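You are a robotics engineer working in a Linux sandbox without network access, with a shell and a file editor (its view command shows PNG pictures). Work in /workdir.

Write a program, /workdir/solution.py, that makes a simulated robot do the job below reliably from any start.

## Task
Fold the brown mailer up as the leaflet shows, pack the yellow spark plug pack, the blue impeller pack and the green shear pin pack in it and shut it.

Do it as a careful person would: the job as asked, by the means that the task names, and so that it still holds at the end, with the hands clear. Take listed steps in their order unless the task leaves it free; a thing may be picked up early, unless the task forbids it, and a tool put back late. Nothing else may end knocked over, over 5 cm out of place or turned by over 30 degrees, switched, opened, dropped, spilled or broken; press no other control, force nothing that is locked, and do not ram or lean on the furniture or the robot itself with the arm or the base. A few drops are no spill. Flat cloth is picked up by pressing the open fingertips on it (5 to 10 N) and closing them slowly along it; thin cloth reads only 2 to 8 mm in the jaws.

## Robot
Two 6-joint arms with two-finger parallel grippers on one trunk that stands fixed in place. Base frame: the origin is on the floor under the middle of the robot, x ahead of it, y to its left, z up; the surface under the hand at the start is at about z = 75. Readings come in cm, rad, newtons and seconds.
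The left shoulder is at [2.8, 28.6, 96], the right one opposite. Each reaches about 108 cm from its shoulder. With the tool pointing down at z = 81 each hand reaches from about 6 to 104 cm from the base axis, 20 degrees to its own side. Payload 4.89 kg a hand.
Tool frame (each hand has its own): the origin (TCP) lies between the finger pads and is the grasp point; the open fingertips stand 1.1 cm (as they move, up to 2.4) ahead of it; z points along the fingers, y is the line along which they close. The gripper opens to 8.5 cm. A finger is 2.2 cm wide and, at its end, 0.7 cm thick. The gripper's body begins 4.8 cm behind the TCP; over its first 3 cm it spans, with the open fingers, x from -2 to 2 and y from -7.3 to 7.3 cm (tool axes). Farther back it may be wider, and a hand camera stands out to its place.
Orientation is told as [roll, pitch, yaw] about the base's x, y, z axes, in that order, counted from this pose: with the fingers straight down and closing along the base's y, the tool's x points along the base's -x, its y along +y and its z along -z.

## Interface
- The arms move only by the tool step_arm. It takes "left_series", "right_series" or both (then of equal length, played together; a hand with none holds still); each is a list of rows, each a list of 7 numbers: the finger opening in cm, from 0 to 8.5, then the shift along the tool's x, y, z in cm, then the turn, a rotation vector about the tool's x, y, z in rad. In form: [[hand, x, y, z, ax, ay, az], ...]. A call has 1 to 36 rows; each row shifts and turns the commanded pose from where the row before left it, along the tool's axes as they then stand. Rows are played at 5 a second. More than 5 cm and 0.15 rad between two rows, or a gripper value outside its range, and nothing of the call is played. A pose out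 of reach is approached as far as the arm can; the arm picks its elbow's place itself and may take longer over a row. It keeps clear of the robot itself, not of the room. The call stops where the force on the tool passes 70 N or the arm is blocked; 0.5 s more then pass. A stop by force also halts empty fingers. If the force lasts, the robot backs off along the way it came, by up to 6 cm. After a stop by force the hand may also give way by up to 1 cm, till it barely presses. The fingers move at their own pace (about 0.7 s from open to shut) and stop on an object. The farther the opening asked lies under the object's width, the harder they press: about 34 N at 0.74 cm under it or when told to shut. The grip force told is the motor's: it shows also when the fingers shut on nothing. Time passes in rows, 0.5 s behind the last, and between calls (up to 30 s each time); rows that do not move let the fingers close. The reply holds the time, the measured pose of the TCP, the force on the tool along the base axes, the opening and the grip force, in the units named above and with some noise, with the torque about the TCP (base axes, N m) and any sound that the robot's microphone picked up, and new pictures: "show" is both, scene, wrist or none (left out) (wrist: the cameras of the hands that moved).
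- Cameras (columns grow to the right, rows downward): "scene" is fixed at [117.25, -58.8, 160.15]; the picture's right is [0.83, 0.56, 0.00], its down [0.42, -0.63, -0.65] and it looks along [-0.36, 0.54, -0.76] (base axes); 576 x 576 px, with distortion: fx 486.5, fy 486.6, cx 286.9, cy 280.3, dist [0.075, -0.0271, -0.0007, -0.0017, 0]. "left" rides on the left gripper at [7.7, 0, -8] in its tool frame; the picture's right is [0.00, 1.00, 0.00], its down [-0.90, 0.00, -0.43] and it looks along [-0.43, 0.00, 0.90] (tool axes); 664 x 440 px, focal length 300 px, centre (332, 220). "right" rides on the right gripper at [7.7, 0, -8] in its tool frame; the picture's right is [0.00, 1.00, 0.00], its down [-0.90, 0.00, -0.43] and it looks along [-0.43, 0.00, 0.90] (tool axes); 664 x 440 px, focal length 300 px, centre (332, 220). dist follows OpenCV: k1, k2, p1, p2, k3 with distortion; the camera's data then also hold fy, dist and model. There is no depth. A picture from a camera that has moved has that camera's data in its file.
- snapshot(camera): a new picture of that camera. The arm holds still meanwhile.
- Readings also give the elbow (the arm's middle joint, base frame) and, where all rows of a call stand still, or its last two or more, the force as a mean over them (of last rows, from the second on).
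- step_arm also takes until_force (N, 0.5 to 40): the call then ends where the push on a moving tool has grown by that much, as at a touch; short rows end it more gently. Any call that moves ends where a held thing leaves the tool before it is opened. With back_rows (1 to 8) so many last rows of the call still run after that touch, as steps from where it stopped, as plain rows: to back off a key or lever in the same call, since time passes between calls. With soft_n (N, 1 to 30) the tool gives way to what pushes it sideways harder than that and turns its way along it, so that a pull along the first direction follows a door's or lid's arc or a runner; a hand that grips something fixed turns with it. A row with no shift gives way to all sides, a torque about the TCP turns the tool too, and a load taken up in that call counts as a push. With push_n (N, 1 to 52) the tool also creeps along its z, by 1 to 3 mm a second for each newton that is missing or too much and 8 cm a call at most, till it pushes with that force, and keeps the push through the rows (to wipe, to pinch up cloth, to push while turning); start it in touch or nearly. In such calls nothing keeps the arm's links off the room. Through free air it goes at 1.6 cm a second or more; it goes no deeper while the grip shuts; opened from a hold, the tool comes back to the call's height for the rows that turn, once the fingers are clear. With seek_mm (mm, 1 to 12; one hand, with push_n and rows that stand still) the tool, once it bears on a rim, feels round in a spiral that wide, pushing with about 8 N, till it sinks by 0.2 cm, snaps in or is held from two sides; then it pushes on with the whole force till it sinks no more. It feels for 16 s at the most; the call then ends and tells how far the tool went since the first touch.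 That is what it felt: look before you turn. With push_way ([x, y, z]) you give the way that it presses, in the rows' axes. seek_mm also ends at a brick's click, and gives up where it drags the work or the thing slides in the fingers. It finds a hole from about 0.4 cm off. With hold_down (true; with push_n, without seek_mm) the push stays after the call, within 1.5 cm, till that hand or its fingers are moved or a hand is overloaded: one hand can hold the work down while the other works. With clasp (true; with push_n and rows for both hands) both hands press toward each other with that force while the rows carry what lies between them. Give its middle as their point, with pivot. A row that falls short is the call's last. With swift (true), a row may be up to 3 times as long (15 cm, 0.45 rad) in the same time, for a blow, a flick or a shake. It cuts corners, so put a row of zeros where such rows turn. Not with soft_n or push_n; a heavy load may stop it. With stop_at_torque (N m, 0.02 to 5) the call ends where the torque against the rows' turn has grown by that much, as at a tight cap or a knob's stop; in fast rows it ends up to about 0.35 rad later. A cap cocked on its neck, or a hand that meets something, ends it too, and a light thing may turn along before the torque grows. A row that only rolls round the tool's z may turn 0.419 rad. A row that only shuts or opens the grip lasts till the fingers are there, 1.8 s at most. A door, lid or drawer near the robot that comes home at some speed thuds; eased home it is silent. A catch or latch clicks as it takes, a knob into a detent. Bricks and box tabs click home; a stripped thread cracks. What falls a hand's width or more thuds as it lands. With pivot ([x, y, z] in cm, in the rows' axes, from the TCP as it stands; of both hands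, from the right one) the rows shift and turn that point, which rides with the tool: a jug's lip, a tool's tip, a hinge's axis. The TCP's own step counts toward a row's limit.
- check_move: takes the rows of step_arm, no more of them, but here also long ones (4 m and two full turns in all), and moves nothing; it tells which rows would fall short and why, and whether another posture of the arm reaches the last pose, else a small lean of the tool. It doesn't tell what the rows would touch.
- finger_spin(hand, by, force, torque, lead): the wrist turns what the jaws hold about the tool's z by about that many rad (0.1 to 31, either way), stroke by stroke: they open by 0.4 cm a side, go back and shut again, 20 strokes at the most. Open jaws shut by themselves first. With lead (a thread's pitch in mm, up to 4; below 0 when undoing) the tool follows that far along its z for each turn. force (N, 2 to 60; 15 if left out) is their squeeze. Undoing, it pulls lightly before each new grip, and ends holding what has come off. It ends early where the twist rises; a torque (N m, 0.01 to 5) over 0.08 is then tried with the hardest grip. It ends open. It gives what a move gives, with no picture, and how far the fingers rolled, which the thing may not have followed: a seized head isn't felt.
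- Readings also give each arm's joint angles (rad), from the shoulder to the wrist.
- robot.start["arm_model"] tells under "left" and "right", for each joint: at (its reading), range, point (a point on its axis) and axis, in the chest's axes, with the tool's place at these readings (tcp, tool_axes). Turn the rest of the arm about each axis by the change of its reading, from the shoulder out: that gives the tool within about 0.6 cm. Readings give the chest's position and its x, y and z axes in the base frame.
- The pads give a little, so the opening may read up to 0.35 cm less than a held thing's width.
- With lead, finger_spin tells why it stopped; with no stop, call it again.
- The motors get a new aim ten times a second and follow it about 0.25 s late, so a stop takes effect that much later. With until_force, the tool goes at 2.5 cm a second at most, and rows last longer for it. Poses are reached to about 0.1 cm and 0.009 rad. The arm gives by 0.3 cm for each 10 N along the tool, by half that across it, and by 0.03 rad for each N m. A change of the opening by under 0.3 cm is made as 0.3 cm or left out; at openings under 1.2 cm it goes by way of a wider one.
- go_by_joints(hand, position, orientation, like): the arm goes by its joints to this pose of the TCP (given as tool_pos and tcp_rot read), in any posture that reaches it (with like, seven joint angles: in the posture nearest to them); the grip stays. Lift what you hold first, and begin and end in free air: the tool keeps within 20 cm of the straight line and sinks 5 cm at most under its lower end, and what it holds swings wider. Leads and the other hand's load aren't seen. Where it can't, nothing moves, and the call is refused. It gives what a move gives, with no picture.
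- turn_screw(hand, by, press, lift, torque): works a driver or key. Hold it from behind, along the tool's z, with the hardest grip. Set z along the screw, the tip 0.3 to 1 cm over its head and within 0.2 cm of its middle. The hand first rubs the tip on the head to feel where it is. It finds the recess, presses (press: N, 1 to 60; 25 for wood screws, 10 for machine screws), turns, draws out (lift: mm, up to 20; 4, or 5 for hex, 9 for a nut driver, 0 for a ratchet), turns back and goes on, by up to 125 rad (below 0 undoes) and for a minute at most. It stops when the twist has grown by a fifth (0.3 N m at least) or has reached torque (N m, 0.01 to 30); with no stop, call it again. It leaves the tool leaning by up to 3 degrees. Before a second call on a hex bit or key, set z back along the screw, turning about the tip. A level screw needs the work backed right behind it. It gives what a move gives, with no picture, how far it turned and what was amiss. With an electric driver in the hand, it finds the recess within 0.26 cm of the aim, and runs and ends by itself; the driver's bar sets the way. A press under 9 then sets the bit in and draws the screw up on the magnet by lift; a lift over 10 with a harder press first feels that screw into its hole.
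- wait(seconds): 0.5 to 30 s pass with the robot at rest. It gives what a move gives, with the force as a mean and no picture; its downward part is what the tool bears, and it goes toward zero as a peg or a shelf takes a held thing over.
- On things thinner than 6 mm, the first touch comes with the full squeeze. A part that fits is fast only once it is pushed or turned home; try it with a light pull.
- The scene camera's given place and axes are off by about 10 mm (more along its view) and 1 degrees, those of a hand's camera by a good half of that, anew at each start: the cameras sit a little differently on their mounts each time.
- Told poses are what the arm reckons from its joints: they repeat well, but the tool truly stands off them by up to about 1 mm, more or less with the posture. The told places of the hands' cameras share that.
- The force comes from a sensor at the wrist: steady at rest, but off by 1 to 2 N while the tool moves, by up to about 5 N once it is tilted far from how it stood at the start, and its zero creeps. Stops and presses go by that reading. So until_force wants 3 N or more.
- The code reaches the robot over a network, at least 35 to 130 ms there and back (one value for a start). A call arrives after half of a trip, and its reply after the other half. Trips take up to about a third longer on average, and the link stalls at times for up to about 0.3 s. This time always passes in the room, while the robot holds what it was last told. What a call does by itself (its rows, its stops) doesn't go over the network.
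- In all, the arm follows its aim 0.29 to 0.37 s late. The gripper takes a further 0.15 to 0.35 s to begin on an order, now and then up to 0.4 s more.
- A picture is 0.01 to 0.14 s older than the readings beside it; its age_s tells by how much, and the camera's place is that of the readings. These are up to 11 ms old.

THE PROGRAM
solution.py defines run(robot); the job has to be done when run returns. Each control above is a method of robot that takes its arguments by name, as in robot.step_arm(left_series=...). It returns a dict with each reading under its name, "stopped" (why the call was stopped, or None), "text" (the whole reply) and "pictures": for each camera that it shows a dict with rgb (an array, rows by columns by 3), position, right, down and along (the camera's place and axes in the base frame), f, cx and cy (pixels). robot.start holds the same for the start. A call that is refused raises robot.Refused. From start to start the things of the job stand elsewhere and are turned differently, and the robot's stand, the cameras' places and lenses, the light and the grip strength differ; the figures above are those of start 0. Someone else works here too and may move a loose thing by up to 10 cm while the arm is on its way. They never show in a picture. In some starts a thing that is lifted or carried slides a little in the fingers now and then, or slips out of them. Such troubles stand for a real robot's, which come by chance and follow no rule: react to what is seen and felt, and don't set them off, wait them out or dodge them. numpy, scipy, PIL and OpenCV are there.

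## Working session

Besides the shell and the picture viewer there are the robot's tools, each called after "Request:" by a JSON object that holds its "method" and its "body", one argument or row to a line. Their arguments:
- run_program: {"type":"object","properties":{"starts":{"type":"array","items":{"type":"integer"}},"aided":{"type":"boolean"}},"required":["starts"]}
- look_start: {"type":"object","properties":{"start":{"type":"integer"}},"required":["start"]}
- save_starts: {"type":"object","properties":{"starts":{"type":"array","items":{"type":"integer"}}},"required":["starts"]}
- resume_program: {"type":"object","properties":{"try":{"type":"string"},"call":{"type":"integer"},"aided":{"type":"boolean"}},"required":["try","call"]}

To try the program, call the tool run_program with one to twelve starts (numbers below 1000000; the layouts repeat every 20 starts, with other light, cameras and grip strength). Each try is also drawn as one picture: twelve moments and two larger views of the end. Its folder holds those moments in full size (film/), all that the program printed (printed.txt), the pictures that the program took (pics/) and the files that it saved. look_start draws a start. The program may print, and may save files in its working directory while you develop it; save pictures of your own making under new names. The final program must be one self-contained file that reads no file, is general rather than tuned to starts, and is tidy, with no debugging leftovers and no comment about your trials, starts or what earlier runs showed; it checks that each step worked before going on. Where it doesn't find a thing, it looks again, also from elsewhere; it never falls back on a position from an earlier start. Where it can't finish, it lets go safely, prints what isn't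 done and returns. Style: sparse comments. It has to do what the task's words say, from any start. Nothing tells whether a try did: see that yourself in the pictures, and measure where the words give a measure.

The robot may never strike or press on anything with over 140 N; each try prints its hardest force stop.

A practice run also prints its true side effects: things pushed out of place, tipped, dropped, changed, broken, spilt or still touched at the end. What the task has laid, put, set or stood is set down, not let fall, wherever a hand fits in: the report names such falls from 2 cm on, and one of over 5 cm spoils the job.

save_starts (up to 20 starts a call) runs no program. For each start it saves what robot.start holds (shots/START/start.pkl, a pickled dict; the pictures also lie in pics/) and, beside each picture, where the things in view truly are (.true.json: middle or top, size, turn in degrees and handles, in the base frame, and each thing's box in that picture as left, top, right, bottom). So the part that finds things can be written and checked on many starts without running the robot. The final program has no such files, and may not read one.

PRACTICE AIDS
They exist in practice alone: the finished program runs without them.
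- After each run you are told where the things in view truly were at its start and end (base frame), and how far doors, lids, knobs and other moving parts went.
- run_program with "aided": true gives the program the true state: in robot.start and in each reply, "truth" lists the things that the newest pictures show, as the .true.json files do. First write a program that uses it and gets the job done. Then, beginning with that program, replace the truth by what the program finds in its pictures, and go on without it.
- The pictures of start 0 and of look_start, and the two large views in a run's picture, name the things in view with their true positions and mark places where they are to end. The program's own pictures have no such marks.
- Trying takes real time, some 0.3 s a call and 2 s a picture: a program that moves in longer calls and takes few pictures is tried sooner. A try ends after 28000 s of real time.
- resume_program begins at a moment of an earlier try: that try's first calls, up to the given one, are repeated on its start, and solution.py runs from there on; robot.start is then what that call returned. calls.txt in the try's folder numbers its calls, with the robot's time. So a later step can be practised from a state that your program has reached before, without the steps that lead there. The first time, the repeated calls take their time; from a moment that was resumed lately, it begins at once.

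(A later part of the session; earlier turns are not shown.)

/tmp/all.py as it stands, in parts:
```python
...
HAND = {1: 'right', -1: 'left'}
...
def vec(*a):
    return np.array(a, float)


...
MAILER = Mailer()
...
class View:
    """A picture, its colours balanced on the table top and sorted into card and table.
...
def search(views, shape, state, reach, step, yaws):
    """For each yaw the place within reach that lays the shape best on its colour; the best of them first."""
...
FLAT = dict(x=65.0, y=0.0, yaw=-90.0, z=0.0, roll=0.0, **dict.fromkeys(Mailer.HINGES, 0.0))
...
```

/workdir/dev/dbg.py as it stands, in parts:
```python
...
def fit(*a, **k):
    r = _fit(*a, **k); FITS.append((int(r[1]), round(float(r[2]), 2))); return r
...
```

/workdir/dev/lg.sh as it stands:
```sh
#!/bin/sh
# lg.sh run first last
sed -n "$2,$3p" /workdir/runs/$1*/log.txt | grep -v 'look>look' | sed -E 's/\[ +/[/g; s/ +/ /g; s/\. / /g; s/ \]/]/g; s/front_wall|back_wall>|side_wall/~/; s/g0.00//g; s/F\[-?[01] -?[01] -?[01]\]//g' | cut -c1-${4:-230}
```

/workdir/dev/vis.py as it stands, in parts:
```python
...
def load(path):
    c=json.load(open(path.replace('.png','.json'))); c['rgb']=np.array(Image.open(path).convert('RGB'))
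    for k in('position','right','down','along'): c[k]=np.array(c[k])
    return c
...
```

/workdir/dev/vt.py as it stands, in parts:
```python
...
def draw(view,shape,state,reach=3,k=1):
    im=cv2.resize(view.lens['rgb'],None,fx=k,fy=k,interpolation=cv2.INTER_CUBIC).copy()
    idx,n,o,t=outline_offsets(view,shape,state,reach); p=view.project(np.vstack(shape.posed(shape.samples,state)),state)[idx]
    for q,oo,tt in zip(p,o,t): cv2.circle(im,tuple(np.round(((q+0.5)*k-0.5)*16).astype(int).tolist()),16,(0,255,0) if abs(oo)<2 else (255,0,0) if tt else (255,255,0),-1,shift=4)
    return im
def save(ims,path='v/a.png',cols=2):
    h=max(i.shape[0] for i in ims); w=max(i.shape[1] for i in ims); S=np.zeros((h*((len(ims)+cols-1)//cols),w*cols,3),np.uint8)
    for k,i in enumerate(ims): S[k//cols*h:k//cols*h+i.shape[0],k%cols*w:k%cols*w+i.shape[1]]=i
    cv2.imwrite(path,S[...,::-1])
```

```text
truly, parts that move: brown mailer back wall turns from 90 (shut) to 0 (open) degrees: -0 at the start, -0 to 144 on the way, 91.2 at the end; brown mailer lid turns from 90 (shut) to 0 (open) degrees: -0 at the start, -0 to 90.5 on the way, 90.5 at the end; brown mailer left back ear turns from 90 (shut) to 0 (open) degrees: 0 at the start, -24.2 to 147.4 on the way, 89.6 at the end; brown mailer left lid wing turns from 90 (shut) to 0 (open) degrees: 0 at the start, 0 to 89.8 on the way, 89 at the end; brown mailer left outer wall turns from 90 (shut) to 0 (open) degrees: 0 at the start, 0 to 90.4 on the way, 89.6 at the end; brown mailer right back ear turns from 90 (shut) to 0 (open) degrees: 0 at the start, -23 to 149 on the way, 89.6 at the end; brown mailer left wall top turns from 90 (shut) to 0 (open) degrees: 0 at the start, -0.4 to 88.1 on the way, 86.8 at the end; brown mailer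 tuck flap turns from 90 (shut) to 0 (open) degrees: -0 at the start, -1 to 110.1 on the way, 89.1 at the end
end 13 559

start 50: the program ran to its end; ended at 536 s after 282 calls; force stops 0; side effects: none; picture: runs/054_start50/film.png
truly, at the start (base frame, cm): brown mailer middle [51.6, 18.6, 75.1], turned -94.0 degrees; yellow spark plug pack middle [66.2, -22.4, 77.1], turned -89.0 degrees; brown mailer inside top [52.0, 18.5, 75.3], turned -94.0 degrees; blue impeller pack middle [59.2, -22.4, 77.2], turned -89.0 degrees; green shear pin pack middle [51.2, -22.5, 76.9], turned -89.0 degrees; spares board middle [57.7, -22.5, 75.4], turned -89.0 degrees; brown mailer back wall middle [60.9, 18.0, 75.1], turned to -0.0 degrees (shut 90.0, open 0.0); brown mailer front wall middle [42.3, 19.1, 75.1], turned to 0.0 degrees (shut 90.0, open 0.0); brown mailer left outer wall middle [52.4, 32.0, 75.1], turned to 0.0 degrees (shut 90.0, open 0.0); brown mailer left back ear middle [61.5, 30.7, 75.1], turned to 0.0 degrees (shut 90.0, open 0.0); brown mailer right outer wall middle [50.7, 5.1, 75.1], turned to 0.0 degrees (shut 90.0, open 0.0); brown mailer left front ear middle [43.2, 31.8, 75.1], turned to -0.0 degrees (shut 90.0, open 0.0); brown mailer left wall top middle [52.6, 35.5, 75.1], turned to 0.0 degrees (shut 90.0, open 0.0); brown mailer right inner wall middle [50.3, -1.8, 75.1], turned to 0.0 degrees (shut 90.0, open 0.0); brown mailer right back ear middle [59.9, 5.3, 75.1], turned to 0.0 degrees (shut 90.0, open 0.0); brown mailer right front ear middle [41.6, 6.4, 75.1], turned to -0.0 degrees (shut 90.0, open 0.0)
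truly, at the end (base frame, cm): brown mailer right wall top middle [57.9, 4.7, 81.5], turned to 80.5 degrees (shut 90.0, open 0.0); brown mailer left wall top middle [63.6, 23.9, 81.5], turned to 80.2 degrees (shut 90.0, open 0.0); brown mailer right outer wall middle [57.8, 4.4, 78.3], turned to 89.6 degrees (shut 90.0, open 0.0); brown mailer left outer wall middle [63.7, 24.2, 78.3], turned to 89.6 degrees (shut 90.0, open 0.0); brown mailer right lid wing middle [58.1, 5.4, 79.0], turned to 89.0 degrees (shut 90.0, open 0.0); brown mailer right inner wall middle [58.0, 5.0, 78.5], turned to 98.7 degrees (shut 90.0, open 0.0); brown mailer left lid wing middle [63.3, 23.2, 79.0], turned to 89.0 degrees (shut 90.0, open 0.0); brown mailer left inner wall middle [63.5, 23.5, 78.5], turned to 99.1 degrees (shut 90.0, open 0.0); spares board middle [57.7, -22.5, 75.4], turned -89.0 degrees; brown mailer lid middle [60.8, 14.3, 81.3], turned to 90.1 degrees (shut 90.0, open 0.0); brown mailer tuck flap middle [55.1, 15.9, 78.4], turned to 89.6 degrees (shut 90.0, open 0.0); brown mailer front wall middle [54.8, 16.0, 78.3], turned to 89.1 degrees (shut 90.0, open 0.0); brown mailer back wall middle [66.6, 12.6, 78.3], turned to 91.2 degrees (shut 90.0, open 0.0); mailer leaflet middle [94.3, 16.5, 88.3], turned -107.0 degrees
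truly, parts that move: brown mailer back wall turns from 90 (shut) to 0 (open) degrees: -0 at the start, -0 to 91.2 on the way, 91.2 at the end; brown mailer front wall turns from 90 (shut) to 0 (open) degrees: 0 at the start, 0 to 146.4 on the way, 89.1 at the end; brown mailer left outer wall turns from 90 (shut) to 0 (open) degrees: 0 at the start, 0 to 90.4 on the way, 89.6 at the end; brown mailer left back ear turns from 90 (shut) to 0 (open) degrees: 0 at the start, -24.4 to 149.2 on the way, 89.6 at the end; brown mailer right outer wall turns from 90 (shut) to 0 (open) degrees: 0 at the start, 0 to 90.4 on the way, 89.6 at the end; brown mailer left front ear turns from 90 (shut) to 0 (open) degrees: -0 at the start, -27.9 to 148.2 on the way, 89.5 at the end; brown mailer left wall top turns from 90 (shut) to 0 (open) degrees: 0 at the start, -0.5 to 82.3 on the way, 80.2 at the end; brown mailer right inner wall turns from 90 (shut) to 0 (open) degrees: 0 at the start, -0.1 to 100.7 on the way, 98.7 at the end
end 13 536

start 51: the program ran to its end; ended at 548 s after 289 calls; force stops 0; side effects: none; picture: runs/054_start51/film.png
truly, at the start (base frame, cm): brown mailer middle [50.6, 16.4, 75.1], turned -108.0 degrees; yellow spark plug pack middle [45.3, -23.4, 77.1], turned 89.0 degrees; brown mailer inside top [51.0, 16.3, 75.3], turned -108.0 degrees; blue impeller pack middle [52.3, -23.5, 77.2], turned 89.0 degrees; green shear pin pack middle [60.3, -23.7, 76.9], turned 89.0 degrees; spares board middle [53.8, -23.6, 75.4], turned 89.0 degrees; brown mailer back wall middle [59.5, 13.6, 75.1], turned to -0.0 degrees (shut 90.0, open 0.0); brown mailer right back ear middle [55.4, 1.5, 75.1], turned to 0.0 degrees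 (shut 90.0, open 0.0); brown mailer right outer wall middle [46.4, 3.6, 75.1], turned to 0.0 degrees (shut 90.0, open 0.0); brown mailer front wall middle [41.8, 19.3, 75.1], turned to 0.0 degrees (shut 90.0, open 0.0); brown mailer lid middle [68.1, 10.7, 75.1], turned to -0.0 degrees (shut 90.0, open 0.0); brown mailer left back ear middle [63.3, 25.7, 75.1], turned to 0.0 degrees (shut 90.0, open 0.0); brown mailer left outer wall middle [54.8, 29.3, 75.1], turned to 0.0 degrees (shut 90.0, open 0.0); brown mailer right inner wall middle [44.3, -3.0, 75.1], turned to 0.0 degrees (shut 90.0, open 0.0); brown mailer right wall top middle [45.4, 0.3, 75.1], turned to 0.0 degrees (shut 90.0, open 0.0); used spark plug middle [62.4, -54.5, 79.4], turned 180.0 degrees
truly, at the end (base frame, cm): brown mailer right wall top middle [54.6, 4.4, 81.5], turned to 82.1 degrees (shut 90.0, open 0.0); brown mailer left wall top middle [60.2, 23.6, 81.5], turned to 82.4 degrees (shut 90.0, open 0.0); brown mailer right outer wall middle [54.6, 4.1, 78.3], turned to 89.6 degrees (shut 90.0, open 0.0); brown mailer right lid wing middle [54.8, 5.1, 79.0], turned to 89.0 degrees (shut 90.0, open 0.0); brown mailer left outer wall middle [60.3, 23.9, 78.3], turned to 89.6 degrees (shut 90.0, open 0.0); brown mailer right inner wall middle [54.8, 4.7, 78.4], turned to 97.2 degrees (shut 90.0, open 0.0); brown mailer left lid wing middle [60.0, 22.9, 79.0], turned to 89.0 degrees (shut 90.0, open 0.0); brown mailer left inner wall middle [60.1, 23.3, 78.4], turned to 96.9 degrees (shut 90.0, open 0.0); spares board middle [53.8, -23.6, 75.4], turned 89.0 degrees; brown mailer lid middle [57.5, 14.0, 81.3], turned to 89.8 degrees (shut 90.0, open 0.0); brown mailer tuck flap middle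 [51.8, 15.6, 78.4], turned to 89.8 degrees (shut 90.0, open 0.0); brown mailer front wall middle [51.5, 15.7, 78.3], turned to 89.2 degrees (shut 90.0, open 0.0); brown mailer back wall middle [63.3, 12.3, 78.3], turned to 91.2 degrees (shut 90.0, open 0.0); mailer leaflet middle [90.6, 10.7, 88.3], turned -97.0 degrees
truly, parts that move: brown mailer back wall turns from 90 (shut) to 0 (open) degrees: -0 at the start, -0 to 91.2 on the way, 91.2 at the end; brown mailer right back ear turns from 90 (shut) to 0 (open) degrees: 0 at the start, -22.9 to 151.9 on the way, 89.6 at the end; brown mailer right outer wall turns from 90 (shut) to 0 (open) degrees: 0 at the start, 0 to 90.4 on the way, 89.6 at the end; brown mailer front wall turns from 90 (shut) to 0 (open) degrees: 0 at the start, 0 to 143.6 on the way, 89.2 at the end; brown mailer lid turns from 90 (shut) to 0 (open) degrees: -0 at the start, -0 to 89.8 on the way, 89.8 at the end; brown mailer left back ear turns from 90 (shut) to 0 (open) degrees: 0 at the start, -24.9 to 148.5 on the way, 89.6 at the end; brown mailer left outer wall turns from 90 (shut) to 0 (open) degrees: 0 at the start, 0 to 90.4 on the way, 89.6 at the end; brown mailer right inner wall turns from 90 (shut) to 0 (open) degrees: 0 at the start, 0 to 109.4 on the way, 97.2 at the end
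end 13 548

start 52: the program ran to its end; ended at 585 s after 314 calls; force stops 0; side effects: none; picture: runs/054_start52/film.png
truly, at the start (base frame, cm): brown mailer middle [51.5, 23.4, 75.1], turned -44.0 degrees; yellow spark plug pack middle [36.2, -10.9, 77.1], turned 95.0 degrees; brown mailer inside top [51.8, 23.7, 75.3], turned -44.0 degrees; blue impeller pack middle [43.2, -10.3, 77.2], turned 95.0 degrees; green shear pin pack middle [51.2, -9.5, 76.9], turned 95.0 degrees; brown mailer front wall middle [45.1, 16.7, 75.1], turned to 0.0 degrees (shut 90.0, open 0.0); brown mailer back wall middle [58.0, 30.1, 75.1], turned to -0.0 degrees (shut 90.0, open 0.0); brown mailer left outer wall middle [41.8, 32.7, 75.1], turned to 0.0 degrees (shut 90.0, open 0.0); spares board middle [44.7, -10.1, 75.4], turned 95.0 degrees; brown mailer left front ear middle [36.0, 25.6, 75.1], turned to -0.0 degrees (shut 90.0, open 0.0); brown mailer left back ear middle [48.7, 38.8, 75.1], turned to 0.0 degrees (shut 90.0, open 0.0); brown mailer right outer wall middle [61.3, 14.0, 75.1], turned to 0.0 degrees (shut 90.0, open 0.0); mailer leaflet middle [89.6, 7.0, 88.3], turned -106.0 degrees; brown mailer left wall top middle [39.3, 35.2, 75.1], turned to 0.0 degrees (shut 90.0, open 0.0); used spark plug middle [66.0, -49.5, 79.4], turned 180.0 degrees; brown mailer right front ear middle [54.3, 7.9, 75.1], turned to -0.0 degrees (shut 90.0, open 0.0)
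truly, at the end (base frame, cm): spares board middle [44.7, -10.1, 75.4], turned 95.0 degrees; brown mailer right wall top middle [56.4, 4.5, 81.5], turned to 80.5 degrees (shut 90.0, open 0.0); brown mailer left wall top middle [62.0, 23.8, 81.5], turned to 88.8 degrees (shut 90.0, open 0.0); brown mailer right outer wall middle [56.3, 4.2, 78.3], turned to 89.6 degrees (shut 90.0, open 0.0); brown mailer left outer wall middle [62.1, 24.1, 78.3], turned to 89.6 degrees (shut 90.0, open 0.0); brown mailer right lid wing middle [56.6, 5.3, 79.0], turned to 89.0 degrees (shut 90.0, open 0.0); brown mailer right inner wall middle [56.5, 4.9, 78.5], turned to 98.8 degrees (shut 90.0, open 0.0); brown mailer left lid wing middle [61.8, 23.0, 79.0], turned to 89.0 degrees (shut 90.0, open 0.0); brown mailer left inner wall middle [61.9, 23.4, 78.4], turned to 90.6 degrees (shut 90.0, open 0.0); brown mailer lid middle [59.2, 14.1, 81.3], turned to 89.9 degrees (shut 90.0, open 0.0); brown mailer tuck flap middle [53.6, 15.8, 78.4], turned to 89.7 degrees (shut 90.0, open 0.0); brown mailer front wall middle [53.3, 15.9, 78.3], turned to 89.2 degrees (shut 90.0, open 0.0); brown mailer back wall middle [65.1, 12.4, 78.3], turned to 91.1 degrees (shut 90.0, open 0.0); mailer leaflet middle [89.6, 7.0, 88.3], turned -106.0 degrees
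truly, parts that move: brown mailer front wall turns from 90 (shut) to 0 (open) degrees: 0 at the start, 0 to 147.4 on the way, 89.2 at the end; brown mailer back wall turns from 90 (shut) to 0 (open) degrees: -0 at the start, -0 to 146.1 on the way, 91.1 at the end; brown mailer left outer wall turns from 90 (shut) to 0 (open) degrees: 0 at the start, 0 to 90.4 on the way, 89.6 at the end; brown mailer left front ear turns from 90 (shut) to 0 (open) degrees: -0 at the start, -29.8 to 148.8 on the way, 89.5 at the end; brown mailer left back ear turns from 90 (shut) to 0 (open) degrees: 0 at the start, -23.7 to 146 on the way, 89.6 at the end; brown mailer right outer wall turns from 90 (shut) to 0 (open) degrees: 0 at the start, 0 to 90.4 on the way, 89.6 at the end; brown mailer left wall top turns from 90 (shut) to 0 (open) degrees: 0 at the start, -0.5 to 90.1 on the way, 88.8 at the end; brown mailer right front ear turns from 90 (shut) to 0 (open) degrees: -0 at the start, -29.8 to 149.6 on the way, 89.5 at the end
TROUBLE 6 181 a finger landed on something
TROUBLE 6 197 a finger landed on something
end 13 585

start 53: the program ran to its end; ended at 608 s after 324 calls; force stops 0; side effects: none; picture: runs/054_start53/film.png
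truly, at the start (base frame, cm): brown mailer middle [52.8, 14.6, 75.1], turned -63.0 degrees; yellow spark plug pack middle [71.2, -16.8, 77.1], turned -89.0 degrees; brown mailer inside top [53.2, 14.8, 75.3], turned -63.0 degrees; blue impeller pack middle [64.2, -16.9, 77.2], turned -89.0 degrees; green shear pin pack middle [56.2, -17.1, 76.9], turned -89.0 degrees; used spark plug middle [72.4, -49.5, 79.4], turned 180.0 degrees; used spark plug middle [76.0, -49.5, 79.4], turned 180.0 degrees; brown mailer left outer wall middle [46.6, 26.6, 75.1], turned to 0.0 degrees (shut 90.0, open 0.0); brown mailer back wall middle [61.1, 18.9, 75.1], turned to -0.0 degrees (shut 90.0, open 0.0); brown mailer left back ear middle [55.1, 30.2, 75.1], turned to 0.0 degrees (shut 90.0, open 0.0); spark plug block middle [72.4, -49.5, 76.5], turned 180.0 degrees; brown mailer left wall top middle [45.0, 29.7, 75.1], turned to 0.0 degrees (shut 90.0, open 0.0); brown mailer front wall middle [44.6, 10.4, 75.1], turned to 0.0 degrees (shut 90.0, open 0.0); brown mailer left front ear middle [38.8, 21.7, 75.1], turned to -0.0 degrees (shut 90.0, open 0.0); brown mailer left inner wall middle [43.4, 32.8, 75.1], turned to 0.0 degrees (shut 90.0, open 0.0); brown mailer left lid wing middle [64.0, 33.4, 75.1], turned to 0.0 degrees (shut 90.0, open 0.0)
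truly, at the end (base frame, cm): brown mailer right wall top middle [58.4, 5.5, 81.5], turned to 81.4 degrees (shut 90.0, open 0.0); brown mailer left wall top middle [64.2, 24.7, 81.5], turned to 81.1 degrees (shut 90.0, open 0.0); brown mailer right outer wall middle [58.3, 5.2, 78.3], turned to 89.6 degrees (shut 90.0, open 0.0); brown mailer right lid wing middle [58.6, 6.3, 79.0], turned to 89.0 degrees (shut 90.0, open 0.0); brown mailer left outer wall middle [64.3, 25.0, 78.3], turned to 89.6 degrees (shut 90.0, open 0.0); brown mailer right inner wall middle [58.5, 5.9, 78.5], turned to 97.8 degrees (shut 90.0, open 0.0); brown mailer left lid wing middle [63.9, 24.0, 79.0], turned to 89.0 degrees (shut 90.0, open 0.0); brown mailer left inner wall middle [64.1, 24.4, 78.5], turned to 98.2 degrees (shut 90.0, open 0.0); spares board middle [62.7, -16.9, 75.4], turned -89.0 degrees; brown mailer lid middle [61.3, 15.1, 81.4], turned to 89.6 degrees (shut 90.0, open 0.0); brown mailer tuck flap middle [55.7, 16.8, 78.5], turned to 90.0 degrees (shut 90.0, open 0.0); brown mailer front wall middle [55.4, 16.9, 78.3], turned to 89.1 degrees (shut 90.0, open 0.0); brown mailer back wall middle [67.1, 13.4, 78.3], turned to 91.2 degrees (shut 90.0, open 0.0)
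truly, parts that move: brown mailer left outer wall turns from 90 (shut) to 0 (open) degrees: 0 at the start, 0 to 90.4 on the way, 89.6 at the end; brown mailer back wall turns from 90 (shut) to 0 (open) degrees: -0 at the start, -0 to 143.5 on the way, 91.2 at the end; brown mailer left back ear turns from 90 (shut) to 0 (open) degrees: 0 at the start, -24.4 to 147.9 on the way, 89.6 at the end; brown mailer left wall top turns from 90 (shut) to 0 (open) degrees: 0 at the start, -0.5 to 82.3 on the way, 81.1 at the end; brown mailer front wall turns from 90 (shut) to 0 (open) degrees: 0 at the start, 0 to 145.5 on the way, 89.1 at the end; brown mailer left front ear turns from 90 (shut) to 0 (open) degrees: -0 at the start, -25.3 to 148.5 on the way, 89.5 at the end; brown mailer left inner wall turns from 90 (shut) to 0 (open) degrees: 0 at the start, 0 to 118.3 on the way, 98.2 at the end; brown mailer left lid wing turns from 90 (shut) to 0 (open) degrees: 0 at the start, 0 to 90.2 on the way, 89 at the end
TROUBLE 7 208 stopped in row 6 (right hand): the held thing left the tool; the commanded pose is now the measured one
end 13 608

start 54: the program ran to its end; ended at 580 s after 311 calls; force stops 0; side effects: none; picture: runs/054_start54/film.png
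truly, at the start (base frame, cm): brown mailer middle [53.4, 14.7, 75.1], turned -69.0 degrees; yellow spark plug pack middle [67.8, -27.5, 77.1], turned -112.0 degrees; brown mailer inside top [53.8, 14.8, 75.3], turned -69.0 degrees; blue impeller pack middle [61.3, -24.9, 77.2], turned -112.0 degrees; green shear pin pack middle [53.9, -21.9, 76.9], turned -112.0 degrees; used spark plug middle [72.4, -54.5, 79.4], turned 180.0 degrees; used spark plug middle [76.0, -54.5, 79.4], turned 180.0 degrees; spark plug block middle [72.4, -54.5, 76.5], turned 180.0 degrees; spares board middle [59.9, -24.3, 75.4], turned -112.0 degrees; brown mailer back wall middle [62.1, 18.0, 75.1], turned to -0.0 degrees (shut 90.0, open 0.0); brown mailer left outer wall middle [48.6, 27.3, 75.1], turned to 0.0 degrees (shut 90.0, open 0.0); brown mailer front wall middle [44.8, 11.4, 75.1], turned to 0.0 degrees (shut 90.0, open 0.0); brown mailer left back ear middle [57.4, 29.9, 75.1], turned to 0.0 degrees (shut 90.0, open 0.0); brown mailer left wall top middle [47.3, 30.5, 75.1], turned to 0.0 degrees (shut 90.0, open 0.0); brown mailer left front ear middle [40.3, 23.3, 75.1], turned to -0.0 degrees (shut 90.0, open 0.0); brown mailer right outer wall middle [58.3, 2.1, 75.1], turned to 0.0 degrees (shut 90.0, open 0.0)
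truly, at the end (base frame, cm): brown mailer right wall top middle [58.2, 4.6, 81.5], turned to 81.6 degrees (shut 90.0, open 0.0); brown mailer left wall top middle [63.9, 23.9, 81.5], turned to 85.8 degrees (shut 90.0, open 0.0); brown mailer right outer wall middle [58.1, 4.3, 78.3], turned to 89.6 degrees (shut 90.0, open 0.0); brown mailer left outer wall middle [64.0, 24.2, 78.3], turned to 89.6 degrees (shut 90.0, open 0.0); brown mailer right inner wall middle [58.3, 5.0, 78.4], turned to 97.7 degrees (shut 90.0, open 0.0); brown mailer right lid wing middle [58.4, 5.4, 78.9], turned to 89.0 degrees (shut 90.0, open 0.0); brown mailer left lid wing middle [63.6, 23.1, 78.9], turned to 89.0 degrees (shut 90.0, open 0.0); brown mailer left inner wall middle [63.8, 23.5, 78.4], turned to 93.5 degrees (shut 90.0, open 0.0); spares board middle [59.9, -24.3, 75.4], turned -112.0 degrees; brown mailer lid middle [61.1, 14.2, 81.3], turned to 90.4 degrees (shut 90.0, open 0.0); brown mailer tuck flap middle [55.4, 15.9, 78.3], turned to 89.2 degrees (shut 90.0, open 0.0); brown mailer front wall middle [55.1, 16.0, 78.3], turned to 89.1 degrees (shut 90.0, open 0.0); brown mailer back wall middle [66.9, 12.5, 78.3], turned to 91.2 degrees (shut 90.0, open 0.0)
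truly, parts that move: brown mailer back wall turns from 90 (shut) to 0 (open) degrees: -0 at the start, -0.1 to 91.2 on the way, 91.2 at the end; brown mailer left outer wall turns from 90 (shut) to 0 (open) degrees: 0 at the start, 0 to 90.5 on the way, 89.6 at the end; brown mailer front wall turns from 90 (shut) to 0 (open) degrees: 0 at the start, 0 to 145.6 on the way, 89.1 at the end; brown mailer left back ear turns from 90 (shut) to 0 (open) degrees: 0 at the start, -25.1 to 147.9 on the way, 89.6 at the end; brown mailer left wall top turns from 90 (shut) to 0 (open) degrees: 0 at the start, -0.6 to 86.7 on the way, 85.8 at the end; brown mailer left front ear turns from 90 (shut) to 0 (open) degrees: -0 at the start, -25.6 to 149.9 on the way, 89.5 at the end; brown mailer right outer wall turns from 90 (shut) to 0 (open) degrees: 0 at the start, 0 to 90.4 on the way, 89.6 at the end; brown mailer right front ear turns from 90 (shut) to 0 (open) degrees: -0 at the start, -25.6 to 150.2 on the way, 89.5 at the end
TROUBLE 8 232 stopped in row 7 (right hand): the held thing left the tool; the commanded pose is now the measured one
end 13 580

start 56: the program ran to its end; ended at 556 s after 280 calls; force stops 0; side effects: none; picture: runs/054_start56/film.png
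truly, at the start (base frame, cm): brown mailer middle [53.3, 10.0, 75.1], turned -65.0 degrees; yellow spark plug pack middle [65.0, -23.7, 77.1], turned -89.0 degrees; brown mailer inside top [53.7, 10.2, 75.3], turned -65.0 degrees; blue impeller pack middle [58.0, -23.8, 77.2], turned -89.0 degrees; green shear pin pack middle [50.0, -23.9, 76.9], turned -89.0 degrees; used spark plug middle [67.4, -54.5, 79.4], turned -180.0 degrees; used spark plug middle [71.0, -54.5, 79.4], turned -180.0 degrees; spark plug block middle [67.4, -54.5, 76.5], turned -180.0 degrees; spares board middle [56.5, -23.8, 75.4], turned -89.0 degrees; brown mailer left outer wall middle [47.6, 22.2, 75.1], turned to 0.0 degrees (shut 90.0, open 0.0); brown mailer back wall middle [61.8, 13.9, 75.1], turned to -0.0 degrees (shut 90.0, open 0.0); brown mailer left back ear middle [56.3, 25.4, 75.1], turned to 0.0 degrees (shut 90.0, open 0.0); brown mailer left wall top middle [46.2, 25.4, 75.1], turned to 0.0 degrees (shut 90.0, open 0.0); brown mailer front wall middle [44.9, 6.1, 75.1], turned to 0.0 degrees (shut 90.0, open 0.0); brown mailer left front ear middle [39.6, 17.7, 75.1], turned to -0.0 degrees (shut 90.0, open 0.0); brown mailer left inner wall middle [44.7, 28.5, 75.1], turned to 0.0 degrees (shut 90.0, open 0.0)
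truly, at the end (base frame, cm): brown mailer right wall top middle [56.3, -0.4, 81.5], turned to 81.7 degrees (shut 90.0, open 0.0); brown mailer left wall top middle [62.2, 18.7, 81.5], turned to 85.7 degrees (shut 90.0, open 0.0); brown mailer right outer wall middle [56.2, -0.7, 78.3], turned to 89.6 degrees (shut 90.0, open 0.0); brown mailer left outer wall middle [62.3, 19.1, 78.3], turned to 89.6 degrees (shut 90.0, open 0.0); brown mailer right lid wing middle [56.5, 0.3, 79.0], turned to 89.0 degrees (shut 90.0, open 0.0); brown mailer right inner wall middle [56.4, 0.0, 78.4], turned to 97.6 degrees (shut 90.0, open 0.0); brown mailer left lid wing middle [61.9, 18.0, 79.0], turned to 89.0 degrees (shut 90.0, open 0.0); brown mailer left inner wall middle [62.1, 18.4, 78.4], turned to 93.6 degrees (shut 90.0, open 0.0); spares board middle [56.5, -23.8, 75.4], turned -89.0 degrees; brown mailer lid middle [59.3, 9.2, 81.3], turned to 90.0 degrees (shut 90.0, open 0.0); brown mailer tuck flap middle [53.6, 10.9, 78.4], turned to 89.6 degrees (shut 90.0, open 0.0); brown mailer front wall middle [53.3, 11.0, 78.3], turned to 89.2 degrees (shut 90.0, open 0.0); brown mailer back wall middle [65.0, 7.4, 78.3], turned to 91.2 degrees (shut 90.0, open 0.0); mailer leaflet middle [94.8, 19.6, 88.3], turned -76.0 degrees
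truly, parts that move: brown mailer left outer wall turns from 90 (shut) to 0 (open) degrees: 0 at the start, 0 to 90.4 on the way, 89.6 at the end; brown mailer back wall turns from 90 (shut) to 0 (open) degrees: -0 at the start, -0 to 146.1 on the way, 91.2 at the end; brown mailer left back ear turns from 90 (shut) to 0 (open) degrees: 0 at the start, -23.7 to 145.7 on the way, 89.6 at the end; brown mailer left wall top turns from 90 (shut) to 0 (open) degrees: 0 at the start, -0.5 to 87 on the way, 85.7 at the end; brown mailer front wall turns from 90 (shut) to 0 (open) degrees: 0 at the start, 0 to 146.6 on the way, 89.2 at the end; brown mailer left front ear turns from 90 (shut) to 0 (open) degrees: -0 at the start, -27.9 to 148.1 on the way, 89.5 at the end; brown mailer left inner wall turns from 90 (shut) to 0 (open) degrees: 0 at the start, 0 to 120 on the way, 93.6 at the end; brown mailer right front ear turns from 90 (shut) to 0 (open) degrees: -0 at the start, -27.9 to 150.2 on the way, 89.5 at the end
end 13 556
```

```bash
cd /workdir; grep -c leant runs/054*/log.txt | tr '\n' ' '; grep -h "BAD" runs/054*/log.txt | cut -c1-200; dev/lg.sh 054_start42 14 62 170
```

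```text
runs/054_start42/log.txt:0 runs/054_start43/log.txt:0 runs/054_start46/log.txt:0 runs/054_start47/log.txt:0 runs/054_start48/log.txt:0 runs/054_start49/log.txt:0 runs/054_start50/log.txt:0 runs/054_start51/log.txt:0 runs/054_start52/log.txt:0 runs/054_start53/log.txt:0 runs/054_start54/log.txt:0 runs/054_start56/log.txt:0 16 22s ~>press L[2.05 1.99 0.3]F[0 -1 24] | 
17 24s ~>press L[2.06 1.99 0.31]F[0 6 28] | 
18 25s ~ R[9.95 -12.05 18.07] L[2.06 1.99 0.31]F[1 7 28] | 
 look 20 [(179, 0.97), (181, 0.97), (181, 0.97)] {'x': 0.06, 'y': -0.07, 'yaw': 0.5}
21 29s ~>prise R[3.03 -14.36 0.38] L[2.03 2 0.31]F[0 6 28] | 
22 30s ~>prise R[3.03 -14.37 -0.03] L[2.03 2 0.31]F[0 7 28] | 
23 32s ~>prise R[3.03 -14.37 -0.03] L[2.03 2 0.31]F[0 6 29] | 
24 33s ~>prise R[3 -13.6 0.02]F[-1 -4 0] L[2.03 2 0.31]F[0 6 28] | 
25 35s ~>prise R[3 -13.59 0.03]F[2 -11 1] L[2.02 2 0.31]F[0 7 28] | 
26 36s ~>prise R[3 -13.59 0.03]F[2 -13 2] L[2.02 2 0.31]F[0 7 28] | 
27 41s ~>prise R[4.02 -15.02 6.53] L[2.02 2 0.31]F[-1 6 28] | front=7 
28 43s ~ R[10.02 -12.01 18.14] L[2.03 1.99 0.31]F[0 6 28] | 
 look 30 [(178, 0.98), (179, 0.98), (179, 0.98)] {'x': 0.04, 'y': -0.05, 'yaw': 0.5}
31 51s ~ R[4.53 -1.93 2.86] L[2.05 1.99 0.31]F[0 6 28] | 
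32 60s ~>wait L[2.06 1.97 0.32]F[0 5 28] | 
33 64s ~ R[10.01 -12.01 18.06] L[2.06 1.96 0.32]F[0 5 29] | 
 look 35 [(111, 0.97), (168, 0.98), (168, 0.98)] {'RfrontE': -5.0, 'LfrontE': -5.7, 'x': 0.06, 'y': -0.1, 'yaw': 0.5}
TROUBLE 0 35 the front wall does not stand
36 66s withdraw>relax R[9.96 -12.01 18.06] L[2.02 1.97 0.32]F[0 5 28] | 
37 withdraw>reaches check every row is in reach
38 69s withdraw R[9.97 -11.95 26.09] L[2.02 1.97 0.32]F[0 5 29] | 
39 70s withdraw>relax L[2.03 1.96 0.44]F[-1 0 2] | 
40 withdraw>reaches check every row is in reach
41 74s withdraw L[-1.99 1.94 19.88] | 
42 77s withdraw R[26.05 -4.05 20.02] L[-25.96 -4.03 19.92] | 
 look 45 [(375, 0.91), (379, 0.91), (380, 0.91)] {'RfrontE': -6.5, 'LfrontE': -4.2, 'x': 0.09, 'y': 0.03, 'yaw': 0.1}
46 ~>reaches check every row is in reach
47 81s ~ R[18.04 -12.02 18.09] L[-1.96 1.95 11.96] | 
 look 50 [(272, 0.94)] {'RfrontE': -5.6, 'LfrontE': -4.2, 'x': 0.05, 'y': -0.05, 'yaw': 0.3}
51 84s ~>press L[2.11 2 0.49] | 
52 86s ~>press L[2.1 2 0.31]F[3 0 27] | 
53 88s ~>press L[2.09 2.01 0.31]F[0 8 32] | 
54 90s ~ R[10.12 -11.96 18.05] L[2.09 2 0.31]F[0 7 32] | 
 look 56 [(175, 0.98), (174, 0.97), (176, 0.97)] {'x': 0.02, 'y': -0.1, 'yaw': 0.5}
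57 98s ~ R[4.56 -1.89 2.84] L[2.07 2.02 0.31]F[0 7 32] | 
58 106s ~>wait L[2.06 2.01 0.31]F[1 7 32] | 
59 110s ~ R[10.05 -12.04 18.12] L[2.07 2 0.31]F[0 6 32] | 
 look 61 [(113, 0.97), (172, 0.98), (173, 0.98)] {'RfrontE': -5.1, 'LfrontE': -5.8, 'x': 0.04, 'y': -0.09, 'yaw': 0.5}
TROUBLE 0 61 the front wall does not stand
62 112s withdraw>relax R[10.15 -11.94 18.24] L[2.08 1.97 0.31]F[0 7 32] | 
63 withdraw>reaches check every row is in reach
64 115s withdraw R[10.18 -12.01 26.11] L[2.08 1.97 0.3]F[0 6 32] | 
```

View /workdir/runs/054_start48/film.png

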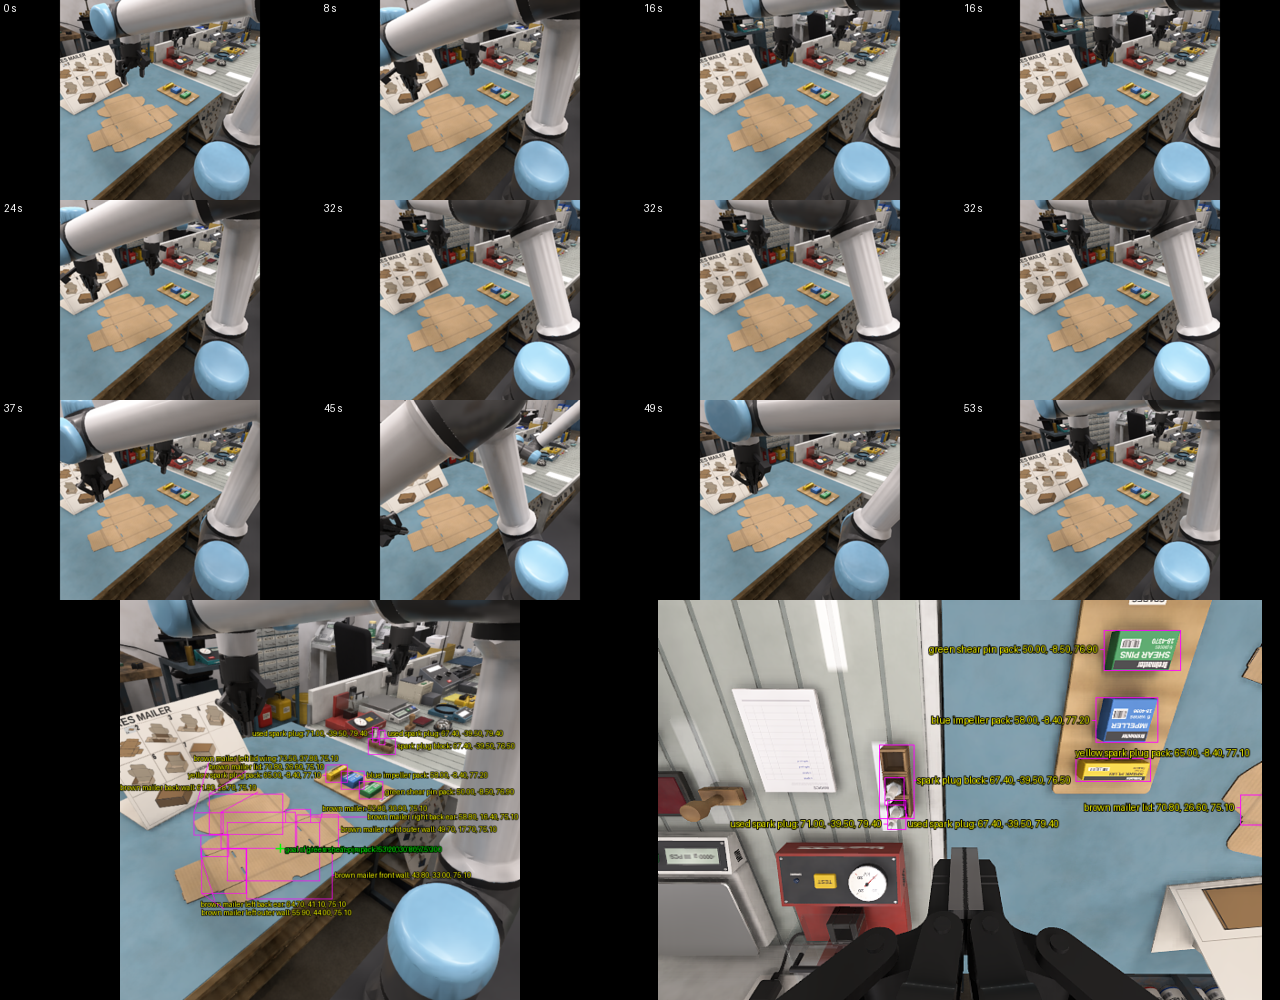

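```bash
cd /workdir && cut -c1-110 runs/054_start48/log.txt | head -12; ls runs/054_start48/pics | head -20 | tr '\n' ' '; ls shots | tr '\n' ' '; cat dev/vt.py | head -40; cat dev/rl.py
```

```text
1 5s survey>calibrate R[16.95 -3.07 24.97]F[0 0 0]g0.00 L[-17.06 -2.98 24.99]F[0 0 0]g0.00 | x=52.8 y=30.9 yaw
4 8s survey>calibrate R[16.01 3.95 21.99]F[0 0 0]g0.00 L[-16.02  4.01 21.96]F[0 0 0]g0.00 | 
7 12s survey>calibrate R[23.97 -2.02 13.97]F[ 1 2 -1]g0.00 L[-24.04 -2.02 14.02]F[ 5 -1 2]g0.00 | 
10 16s survey R[53.13 1.7 29.54]F[0 0 0]g0.00 L[ 9.1 1.7 29.6]F[0 0 0]g0.00 | 
14 20s survey>calibrate R[17.01 -3.09 24.94]F[0 0 0]g0.00 L[-17.07 -2.99 25.05]F[0 0 0]g0.00 | 
17 24s survey>calibrate R[16.06 3.9 21.94]F[0 0 0]g0.00 L[-16.08  4.  22.05]F[0 0 0]g0.00 | 
20 28s survey>calibrate R[24.05 -2.02 14.02]F[ 0 1 -1]g0.00 L[-24.09 -2.  14.09]F[ 5 -1 2]g0.00 | 
23 32s survey R[53.2 21.68 29.46]F[0 0 0]g0.00 L[ 9.11 21.72 29.67]F[0 0 0]g0.00 | 
27 37s survey>calibrate R[17.11 -3.12 25.02]F[0 0 0]g0.00 L[-17.08 -2.99 25.03]F[0 0 0]g0.00 | 
30 41s survey>calibrate R[16.07 3.89 22.02]F[0 0 0]g0.00 L[-16.12  4.05 22.04]F[0 0 0]g0.00 | 
33 45s survey>calibrate R[24.08 -2.09 13.98]F[ 1 1 -1]g0.00 L[-24.1  -1.96 14.05]F[ 4 -1 2]g0.00 | 
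36 49s survey R[76.41 -8.16 29.37]F[0 0 0]g0.00 L[-13.9  -8.14 29.68]F[0 0 0]g0.00 | 
000_left.json 000_left.png 000_right.json 000_right.png 000_scene.json 000_scene.png 002_right.json 002_right.png 003_left.json 003_left.png 006_right.json 006_right.png 007_left.json 007_left.png 009_right.json 009_right.png 010_left.json 010_left.png 013_scene.json 013_scene.png 0 1 10 11 12 13 14 15 16 17 18 19 2 3 4 5 6 7 8 9 import sys, json, glob, pickle, time; sys.path.insert(0,'dev')
exec(open('src/a_head.py').read()+open('src/b_see.py').read())
import vis
np.set_printoptions(precision=2, suppress=True, linewidth=200)
M=MAILER; Z6=np.zeros(6)
def flat(x,y,yaw): return dict(x=x,y=y,yaw=yaw,z=0,roll=0,**{h:0.0 for h in M.HINGES})
def true_pose(things):
    T={t['name'].replace('brown mailer ',''):t for t in things}
    ref = {'brown mailer': (0, 0), 'back wall': (0, 6.15), 'front wall': (0, -6.15), 'left outer wall': (-10.33, 0), 'right outer wall': (10.33, 0)}
    A=[];P=[];yaws=[]
    for n,q in ref.items():
        t=T.get(n)
        if t is None: continue
        A.append(q); P.append((t.get('pivot') or t['centre'])[:2])
        if 'axis' in t:
            yaws.append(heading(np.degrees(np.arctan2(t['axis'][1], t['axis'][0])) + {'back wall': 0, 'front wall': 180, 'left outer wall': -90, 'right outer wall': 90}[n]))
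    y=np.mean(yaws,0); yaw=np.degrees(np.arctan2(y[1],y[0])); c=np.mean(np.array(P)-np.array(A)@rot(Z,yaw)[:2,:2].T,0)
    s=flat(c[0],c[1],yaw)
    for h in M.HINGES:
        if h in T: s[h]=T[h]['now']
    return s
def start(n):
    d=pickle.load(open(f'shots/{n}/start.pkl','rb')); th=[]
    for c in ('scene','left','right'): th+=json.load(open(f'shots/{n}/pics/000_{c}.true.json'))['things']
    return d,th
def mounts(cams,t=0.6,r=0.6): return {(c,i):(t if i<3 else r) for c in cams for i in range(6)}
def draw(view,shape,state,reach=3,k=1):
    im=cv2.resize(view.lens['rgb'],None,fx=k,fy=k,interpolation=cv2.INTER_CUBIC).copy()
    idx,n,o,t=outline_offsets(view,shape,state,reach); p=view.project(np.vstack(shape.posed(shape.samples,state)),state)[idx]
    for q,oo,tt in zip(p,o,t): cv2.circle(im,tuple(np.round(((q+0.5)*k-0.5)*16).astype(int).tolist()),16,(0,255,0) if abs(oo)<2 else (255,0,0) if tt else (255,255,0),-1,shift=4)
    return im
def save(ims,path='v/a.png',cols=2):
    h=max(i.shape[0] for i in ims); w=max(i.shape[1] for i in ims); S=np.zeros((h*((len(ims)+cols-1)//cols),w*cols,3),np.uint8)
    for k,i in enumerate(ims): S[k//cols*h:k//cols*h+i.shape[0],k%cols*w:k%cols*w+i.shape[1]]=i
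    cv2.imwrite(path,S[...,::-1])
"""Replays the looks of runs offline: rl.py run... [-d n]"""
import sys, os, pickle, glob, json; sys.path.insert(0,'dev')
exec(''.join(open(f'src/{n}').read() for n in sorted(os.listdir('src'))))
import vis
np.set_printoptions(precision=2, suppress=True, linewidth=200)
exec('def draw'+open('dev/vt.py').read().split('def draw')[1])
def short(n): return n.replace('left ', 'L').replace('right ', 'R').replace(' wall', '').replace('lid wing', 'wing').replace('tuck ', '').replace(' ear', 'E').replace('wall ', '')
def pictures(d):
    calls=[int(l.split()[0]) for l in open(d+'/calls.txt') if 'snapshot' in l]
    pics=[p for p in sorted(glob.glob(d+'/pics/*.png')) if not os.path.basename(p).startswith('000')]
    return dict(zip(calls[::-1],pics[::-1]))
def looks(run):
    d=glob.glob(f'runs/{run}*')[0]; P=pictures(d)
    B,LL=pickle.load(open(d+'/belief.pkl','rb'))
    for L in LL:
        L['free']=B[max(B)]['free']
        ps=[P[c] for c in sorted(P) if c<=L['n']][-len(L['hands']):]
        L['views']=[View(HAND[k],vis.load(p),L['mounts'][HAND[k]]) for k,p in zip(L['hands'],ps)]; L['run']=run; yield L
class A:
    def __init__(s,views): s.v={v.camera:v for v in views}
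    def view(s,c): return s.v[c]
def replay(L,doubts=None):
    b=Job.__new__(Job); b.arms=A(L['views']); b.move=lambda *a:None; b.state=dict(L['prior']); b.free=L['free']
    try: b.look(L['hands'],L['doubts'] if doubts is None else doubts); ok=True
    except Trouble: ok=False
    return b.state,ok
if __name__=='__main__':
    E=[]
    for run in [a for a in sys.argv[1:] if a[0]=='0']:
        for L in looks(run):
            st,ok=replay(L); t=L['true']
            if 'x' not in t: continue
            e=vec(*[st[k]-t[k] for k in('x','y','yaw')]); E.append(e); big={short(h):round(st[h]-v) for h,v in t.items() if h in Mailer.HINGES and abs(st[h]-v)>6}
            ch={short(h):(round(L['got'][h]),round(st[h])) for h in Mailer.HINGES if abs(L['got'][h]-st[h])>3}
            if ch: print('   changed',run,L['n'],ch)
            if '-v' in sys.argv or not ok or big or np.any(abs(e)>(.25,.25,1)): print(run,L['n'],L['hands'],'' if ok else 'FAIL',e,big)
    E=np.array(E); print(len(E),'rms',np.sqrt((E**2).mean(0)),'max',abs(E).max(0))
```

Request:
{"method": "save_starts", "body": {
  "starts": [48,61,62,63,64,65,66,67,68,69,70,71,72,73,74,75,76,77,78,79]
}}

```text
shots/48: start.pkl, pics/000_scene.true.json, pics/000_right.true.json, pics/000_left.true.json
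shots/61: start.pkl, pics/000_scene.true.json, pics/000_right.true.json, pics/000_left.true.json
shots/62: start.pkl, pics/000_scene.true.json, pics/000_right.true.json, pics/000_left.true.json
shots/63: start.pkl, pics/000_scene.true.json, pics/000_right.true.json, pics/000_left.true.json
shots/64: start.pkl, pics/000_scene.true.json, pics/000_right.true.json, pics/000_left.true.json
shots/65: start.pkl, pics/000_scene.true.json, pics/000_right.true.json, pics/000_left.true.json
shots/66: start.pkl, pics/000_scene.true.json, pics/000_right.true.json, pics/000_left.true.json
shots/67: start.pkl, pics/000_scene.true.json, pics/000_right.true.json, pics/000_left.true.json
shots/68: start.pkl, pics/000_scene.true.json, pics/000_right.true.json, pics/000_left.true.json
shots/69: start.pkl, pics/000_scene.true.json, pics/000_right.true.json, pics/000_left.true.json
shots/70: start.pkl, pics/000_scene.true.json, pics/000_right.true.json, pics/000_left.true.json
shots/71: start.pkl, pics/000_scene.true.json, pics/000_right.true.json, pics/000_left.true.json
shots/72: start.pkl, pics/000_scene.true.json, pics/000_right.true.json, pics/000_left.true.json
shots/73: start.pkl, pics/000_scene.true.json, pics/000_right.true.json, pics/000_left.true.json
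shots/74: start.pkl, pics/000_scene.true.json, pics/000_right.true.json, pics/000_left.true.json
shots/75: start.pkl, pics/000_scene.true.json, pics/000_right.true.json, pics/000_left.true.json
shots/76: start.pkl, pics/000_scene.true.json, pics/000_right.true.json, pics/000_left.true.json
shots/77: start.pkl, pics/000_scene.true.json, pics/000_right.true.json, pics/000_left.true.json
shots/78: start.pkl, pics/000_scene.true.json, pics/000_right.true.json, pics/000_left.true.json
shots/79: start.pkl, pics/000_scene.true.json, pics/000_right.true.json, pics/000_left.true.json
```

```bash
cd /workdir && cat > dev/cal.py <<'EOF'
import sys
exec(open('dev/rl.py').read().split("if __name__")[0])
def cal(run,show=False):
    d=glob.glob(f'runs/{run}*')[0]; ps=[p for p in sorted(glob.glob(d+'/pics/*.png')) if not os.path.basename(p).startswith('000')][:6]
    views=[View(os.path.basename(p)[4:-4],vis.load(p),np.zeros(6)) for p in ps]
    l=open(d+'/log.txt').readline(); import re
    x,y,yaw=[float(re.search(k+r'=(-?[\d.]+)',l)[1]) for k in ('x','y','yaw')]
    spread = {'x': 3, 'y': 3, 'yaw': 8, **{(camera, i): 0.6 for camera in HAND.values() for i in range(6)}}
    st,a,s=fit(views,MAILER,{**FLAT,'x':x+.5,'y':y-.5,'yaw':yaw+1},spread)
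    print(run,a,round(s,2),vec(st['x']-x,st['y']-y,st['yaw']-yaw),[(int(r[1]),round(float(r[2]),2)) for v in views for r in [fit([v],MAILER,st,{'x':.01},[3])]])
    if show: save([draw(v,MAILER,st) for v in views],cols=3)
for r in sys.argv[1:]: cal(r,len(sys.argv)==2)
EOF
python3 dev/cal.py $(ls runs | grep -E '^05[34]'); python3 dev/cal.py 054_start48
```

```text
053_start19 1363 0.97 [ 0.02 -0.   -0.04] [(254, 0.96), (272, 0.98), (205, 0.92), (221, 0.98), (216, 0.97), (190, 0.98)]
053_start21 1524 0.96 [-0.04  0.07 -0.29] [(296, 0.96), (293, 0.98), (257, 0.96), (244, 0.93), (206, 0.99), (230, 0.93)]
053_start22 1470 0.96 [ 0.03 -0.1   0.05] [(306, 0.95), (275, 0.94), (201, 0.94), (238, 0.97), (213, 0.98), (227, 0.99)]
053_start23 1457 0.95 [-0.    0.01 -0.17] [(277, 0.94), (273, 0.93), (219, 0.97), (198, 0.92), (244, 0.97), (243, 0.97)]
053_start25 1339 0.95 [-0.01  0.04  0.11] [(269, 0.97), (251, 0.95), (192, 0.92), (213, 0.97), (203, 0.94), (210, 0.99)]
053_start26 1482 0.94 [ 0.02 -0.13 -0.23] [(293, 0.92), (287, 0.95), (236, 0.95), (226, 0.9), (210, 0.92), (219, 0.99)]
053_start27 1531 0.96 [-0.07  0.06  0.23] [(279, 0.94), (319, 0.95), (217, 0.98), (231, 0.95), (224, 0.98), (257, 0.96)]
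053_start28 1498 0.96 [ 0.01 -0.06 -0.12] [(264, 0.94), (307, 0.96), (233, 0.97), (247, 0.97), (219, 0.97), (224, 0.97)]
053_start31 1380 0.95 [-0.06 -0.06  0.07] [(258, 0.94), (286, 0.96), (235, 0.96), (194, 0.9), (206, 0.98), (199, 0.94)]
053_start32 1460 0.97 [ 0.08 -0.01  0.04] [(235, 0.97), (271, 0.99), (274, 0.94), (270, 0.97), (224, 0.97), (185, 0.98)]
053_start35 1510 0.96 [ 0.05 -0.12 -0.02] [(267, 0.96), (286, 0.98), (267, 0.99), (259, 0.92), (198, 0.99), (232, 0.96)]
053_start37 1540 0.96 [-0.05  0.01  0.14] [(274, 0.98), (294, 0.97), (268, 0.93), (263, 0.97), (238, 0.96), (202, 0.98)]
054_start42 1473 0.96 [0.11 0.04 0.22] [(313, 0.96), (272, 0.94), (201, 0.96), (249, 0.96), (216, 0.98), (218, 0.98)]
054_start43 1615 0.96 [-0.08  0.02 -0.08] [(328, 0.95), (324, 0.95), (231, 0.94), (236, 0.97), (260, 0.98), (242, 0.98)]
054_start46 1531 0.96 [ 0.08 -0.18  0.06] [(308, 0.98), (283, 0.97), (238, 0.95), (250, 0.92), (227, 0.97), (223, 0.97)]
054_start47 1523 0.96 [ 0.03 -0.22  0.26] [(293, 0.94), (298, 0.95), (208, 0.97), (229, 0.97), (239, 0.97), (259, 0.98)]
054_start48 794 0.7 [-0.09 -0.21 -0.14] [(300, 0.93), (0, 0.0), (256, 0.94), (0, 0.0), (233, 0.97), (0, 0.0)]
054_start49 1420 0.96 [-0.    0.05  0.27] [(294, 0.95), (267, 0.94), (193, 0.94), (234, 0.97), (215, 0.96), (224, 0.98)]
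054_start50 1514 0.96 [ 0.   -0.24 -0.05] [(303, 0.94), (302, 0.94), (221, 0.97), (204, 0.96), (232, 0.97), (249, 0.98)]
054_start51 1446 0.95 [ 0.14  0.03 -0.06] [(277, 0.95), (307, 0.97), (234, 0.93), (202, 0.94), (228, 0.95), (200, 0.98)]
054_start52 1480 0.97 [0.07 0.08 0.14] [(259, 0.98), (274, 0.99), (260, 0.94), (270, 0.97), (235, 0.97), (186, 0.98)]
054_start53 1257 0.95 [0.07 0.14 0.27] [(253, 0.98), (232, 0.96), (190, 0.91), (200, 0.97), (187, 0.92), (188, 0.98)]
054_start54 1288 0.94 [-0.03 -0.01 -0.06] [(251, 0.97), (251, 0.94), (174, 0.92), (217, 0.89), (192, 0.93), (216, 0.98)]
054_start56 1489 0.96 [0.06 0.08 0.32] [(288, 0.98), (292, 0.94), (228, 0.97), (252, 0.97), (223, 0.94), (207, 0.98)]
054_start48 794 0.7 [-0.09 -0.21 -0.14] [(300, 0.93), (0, 0.0), (256, 0.94), (0, 0.0), (233, 0.97), (0, 0.0)]
```

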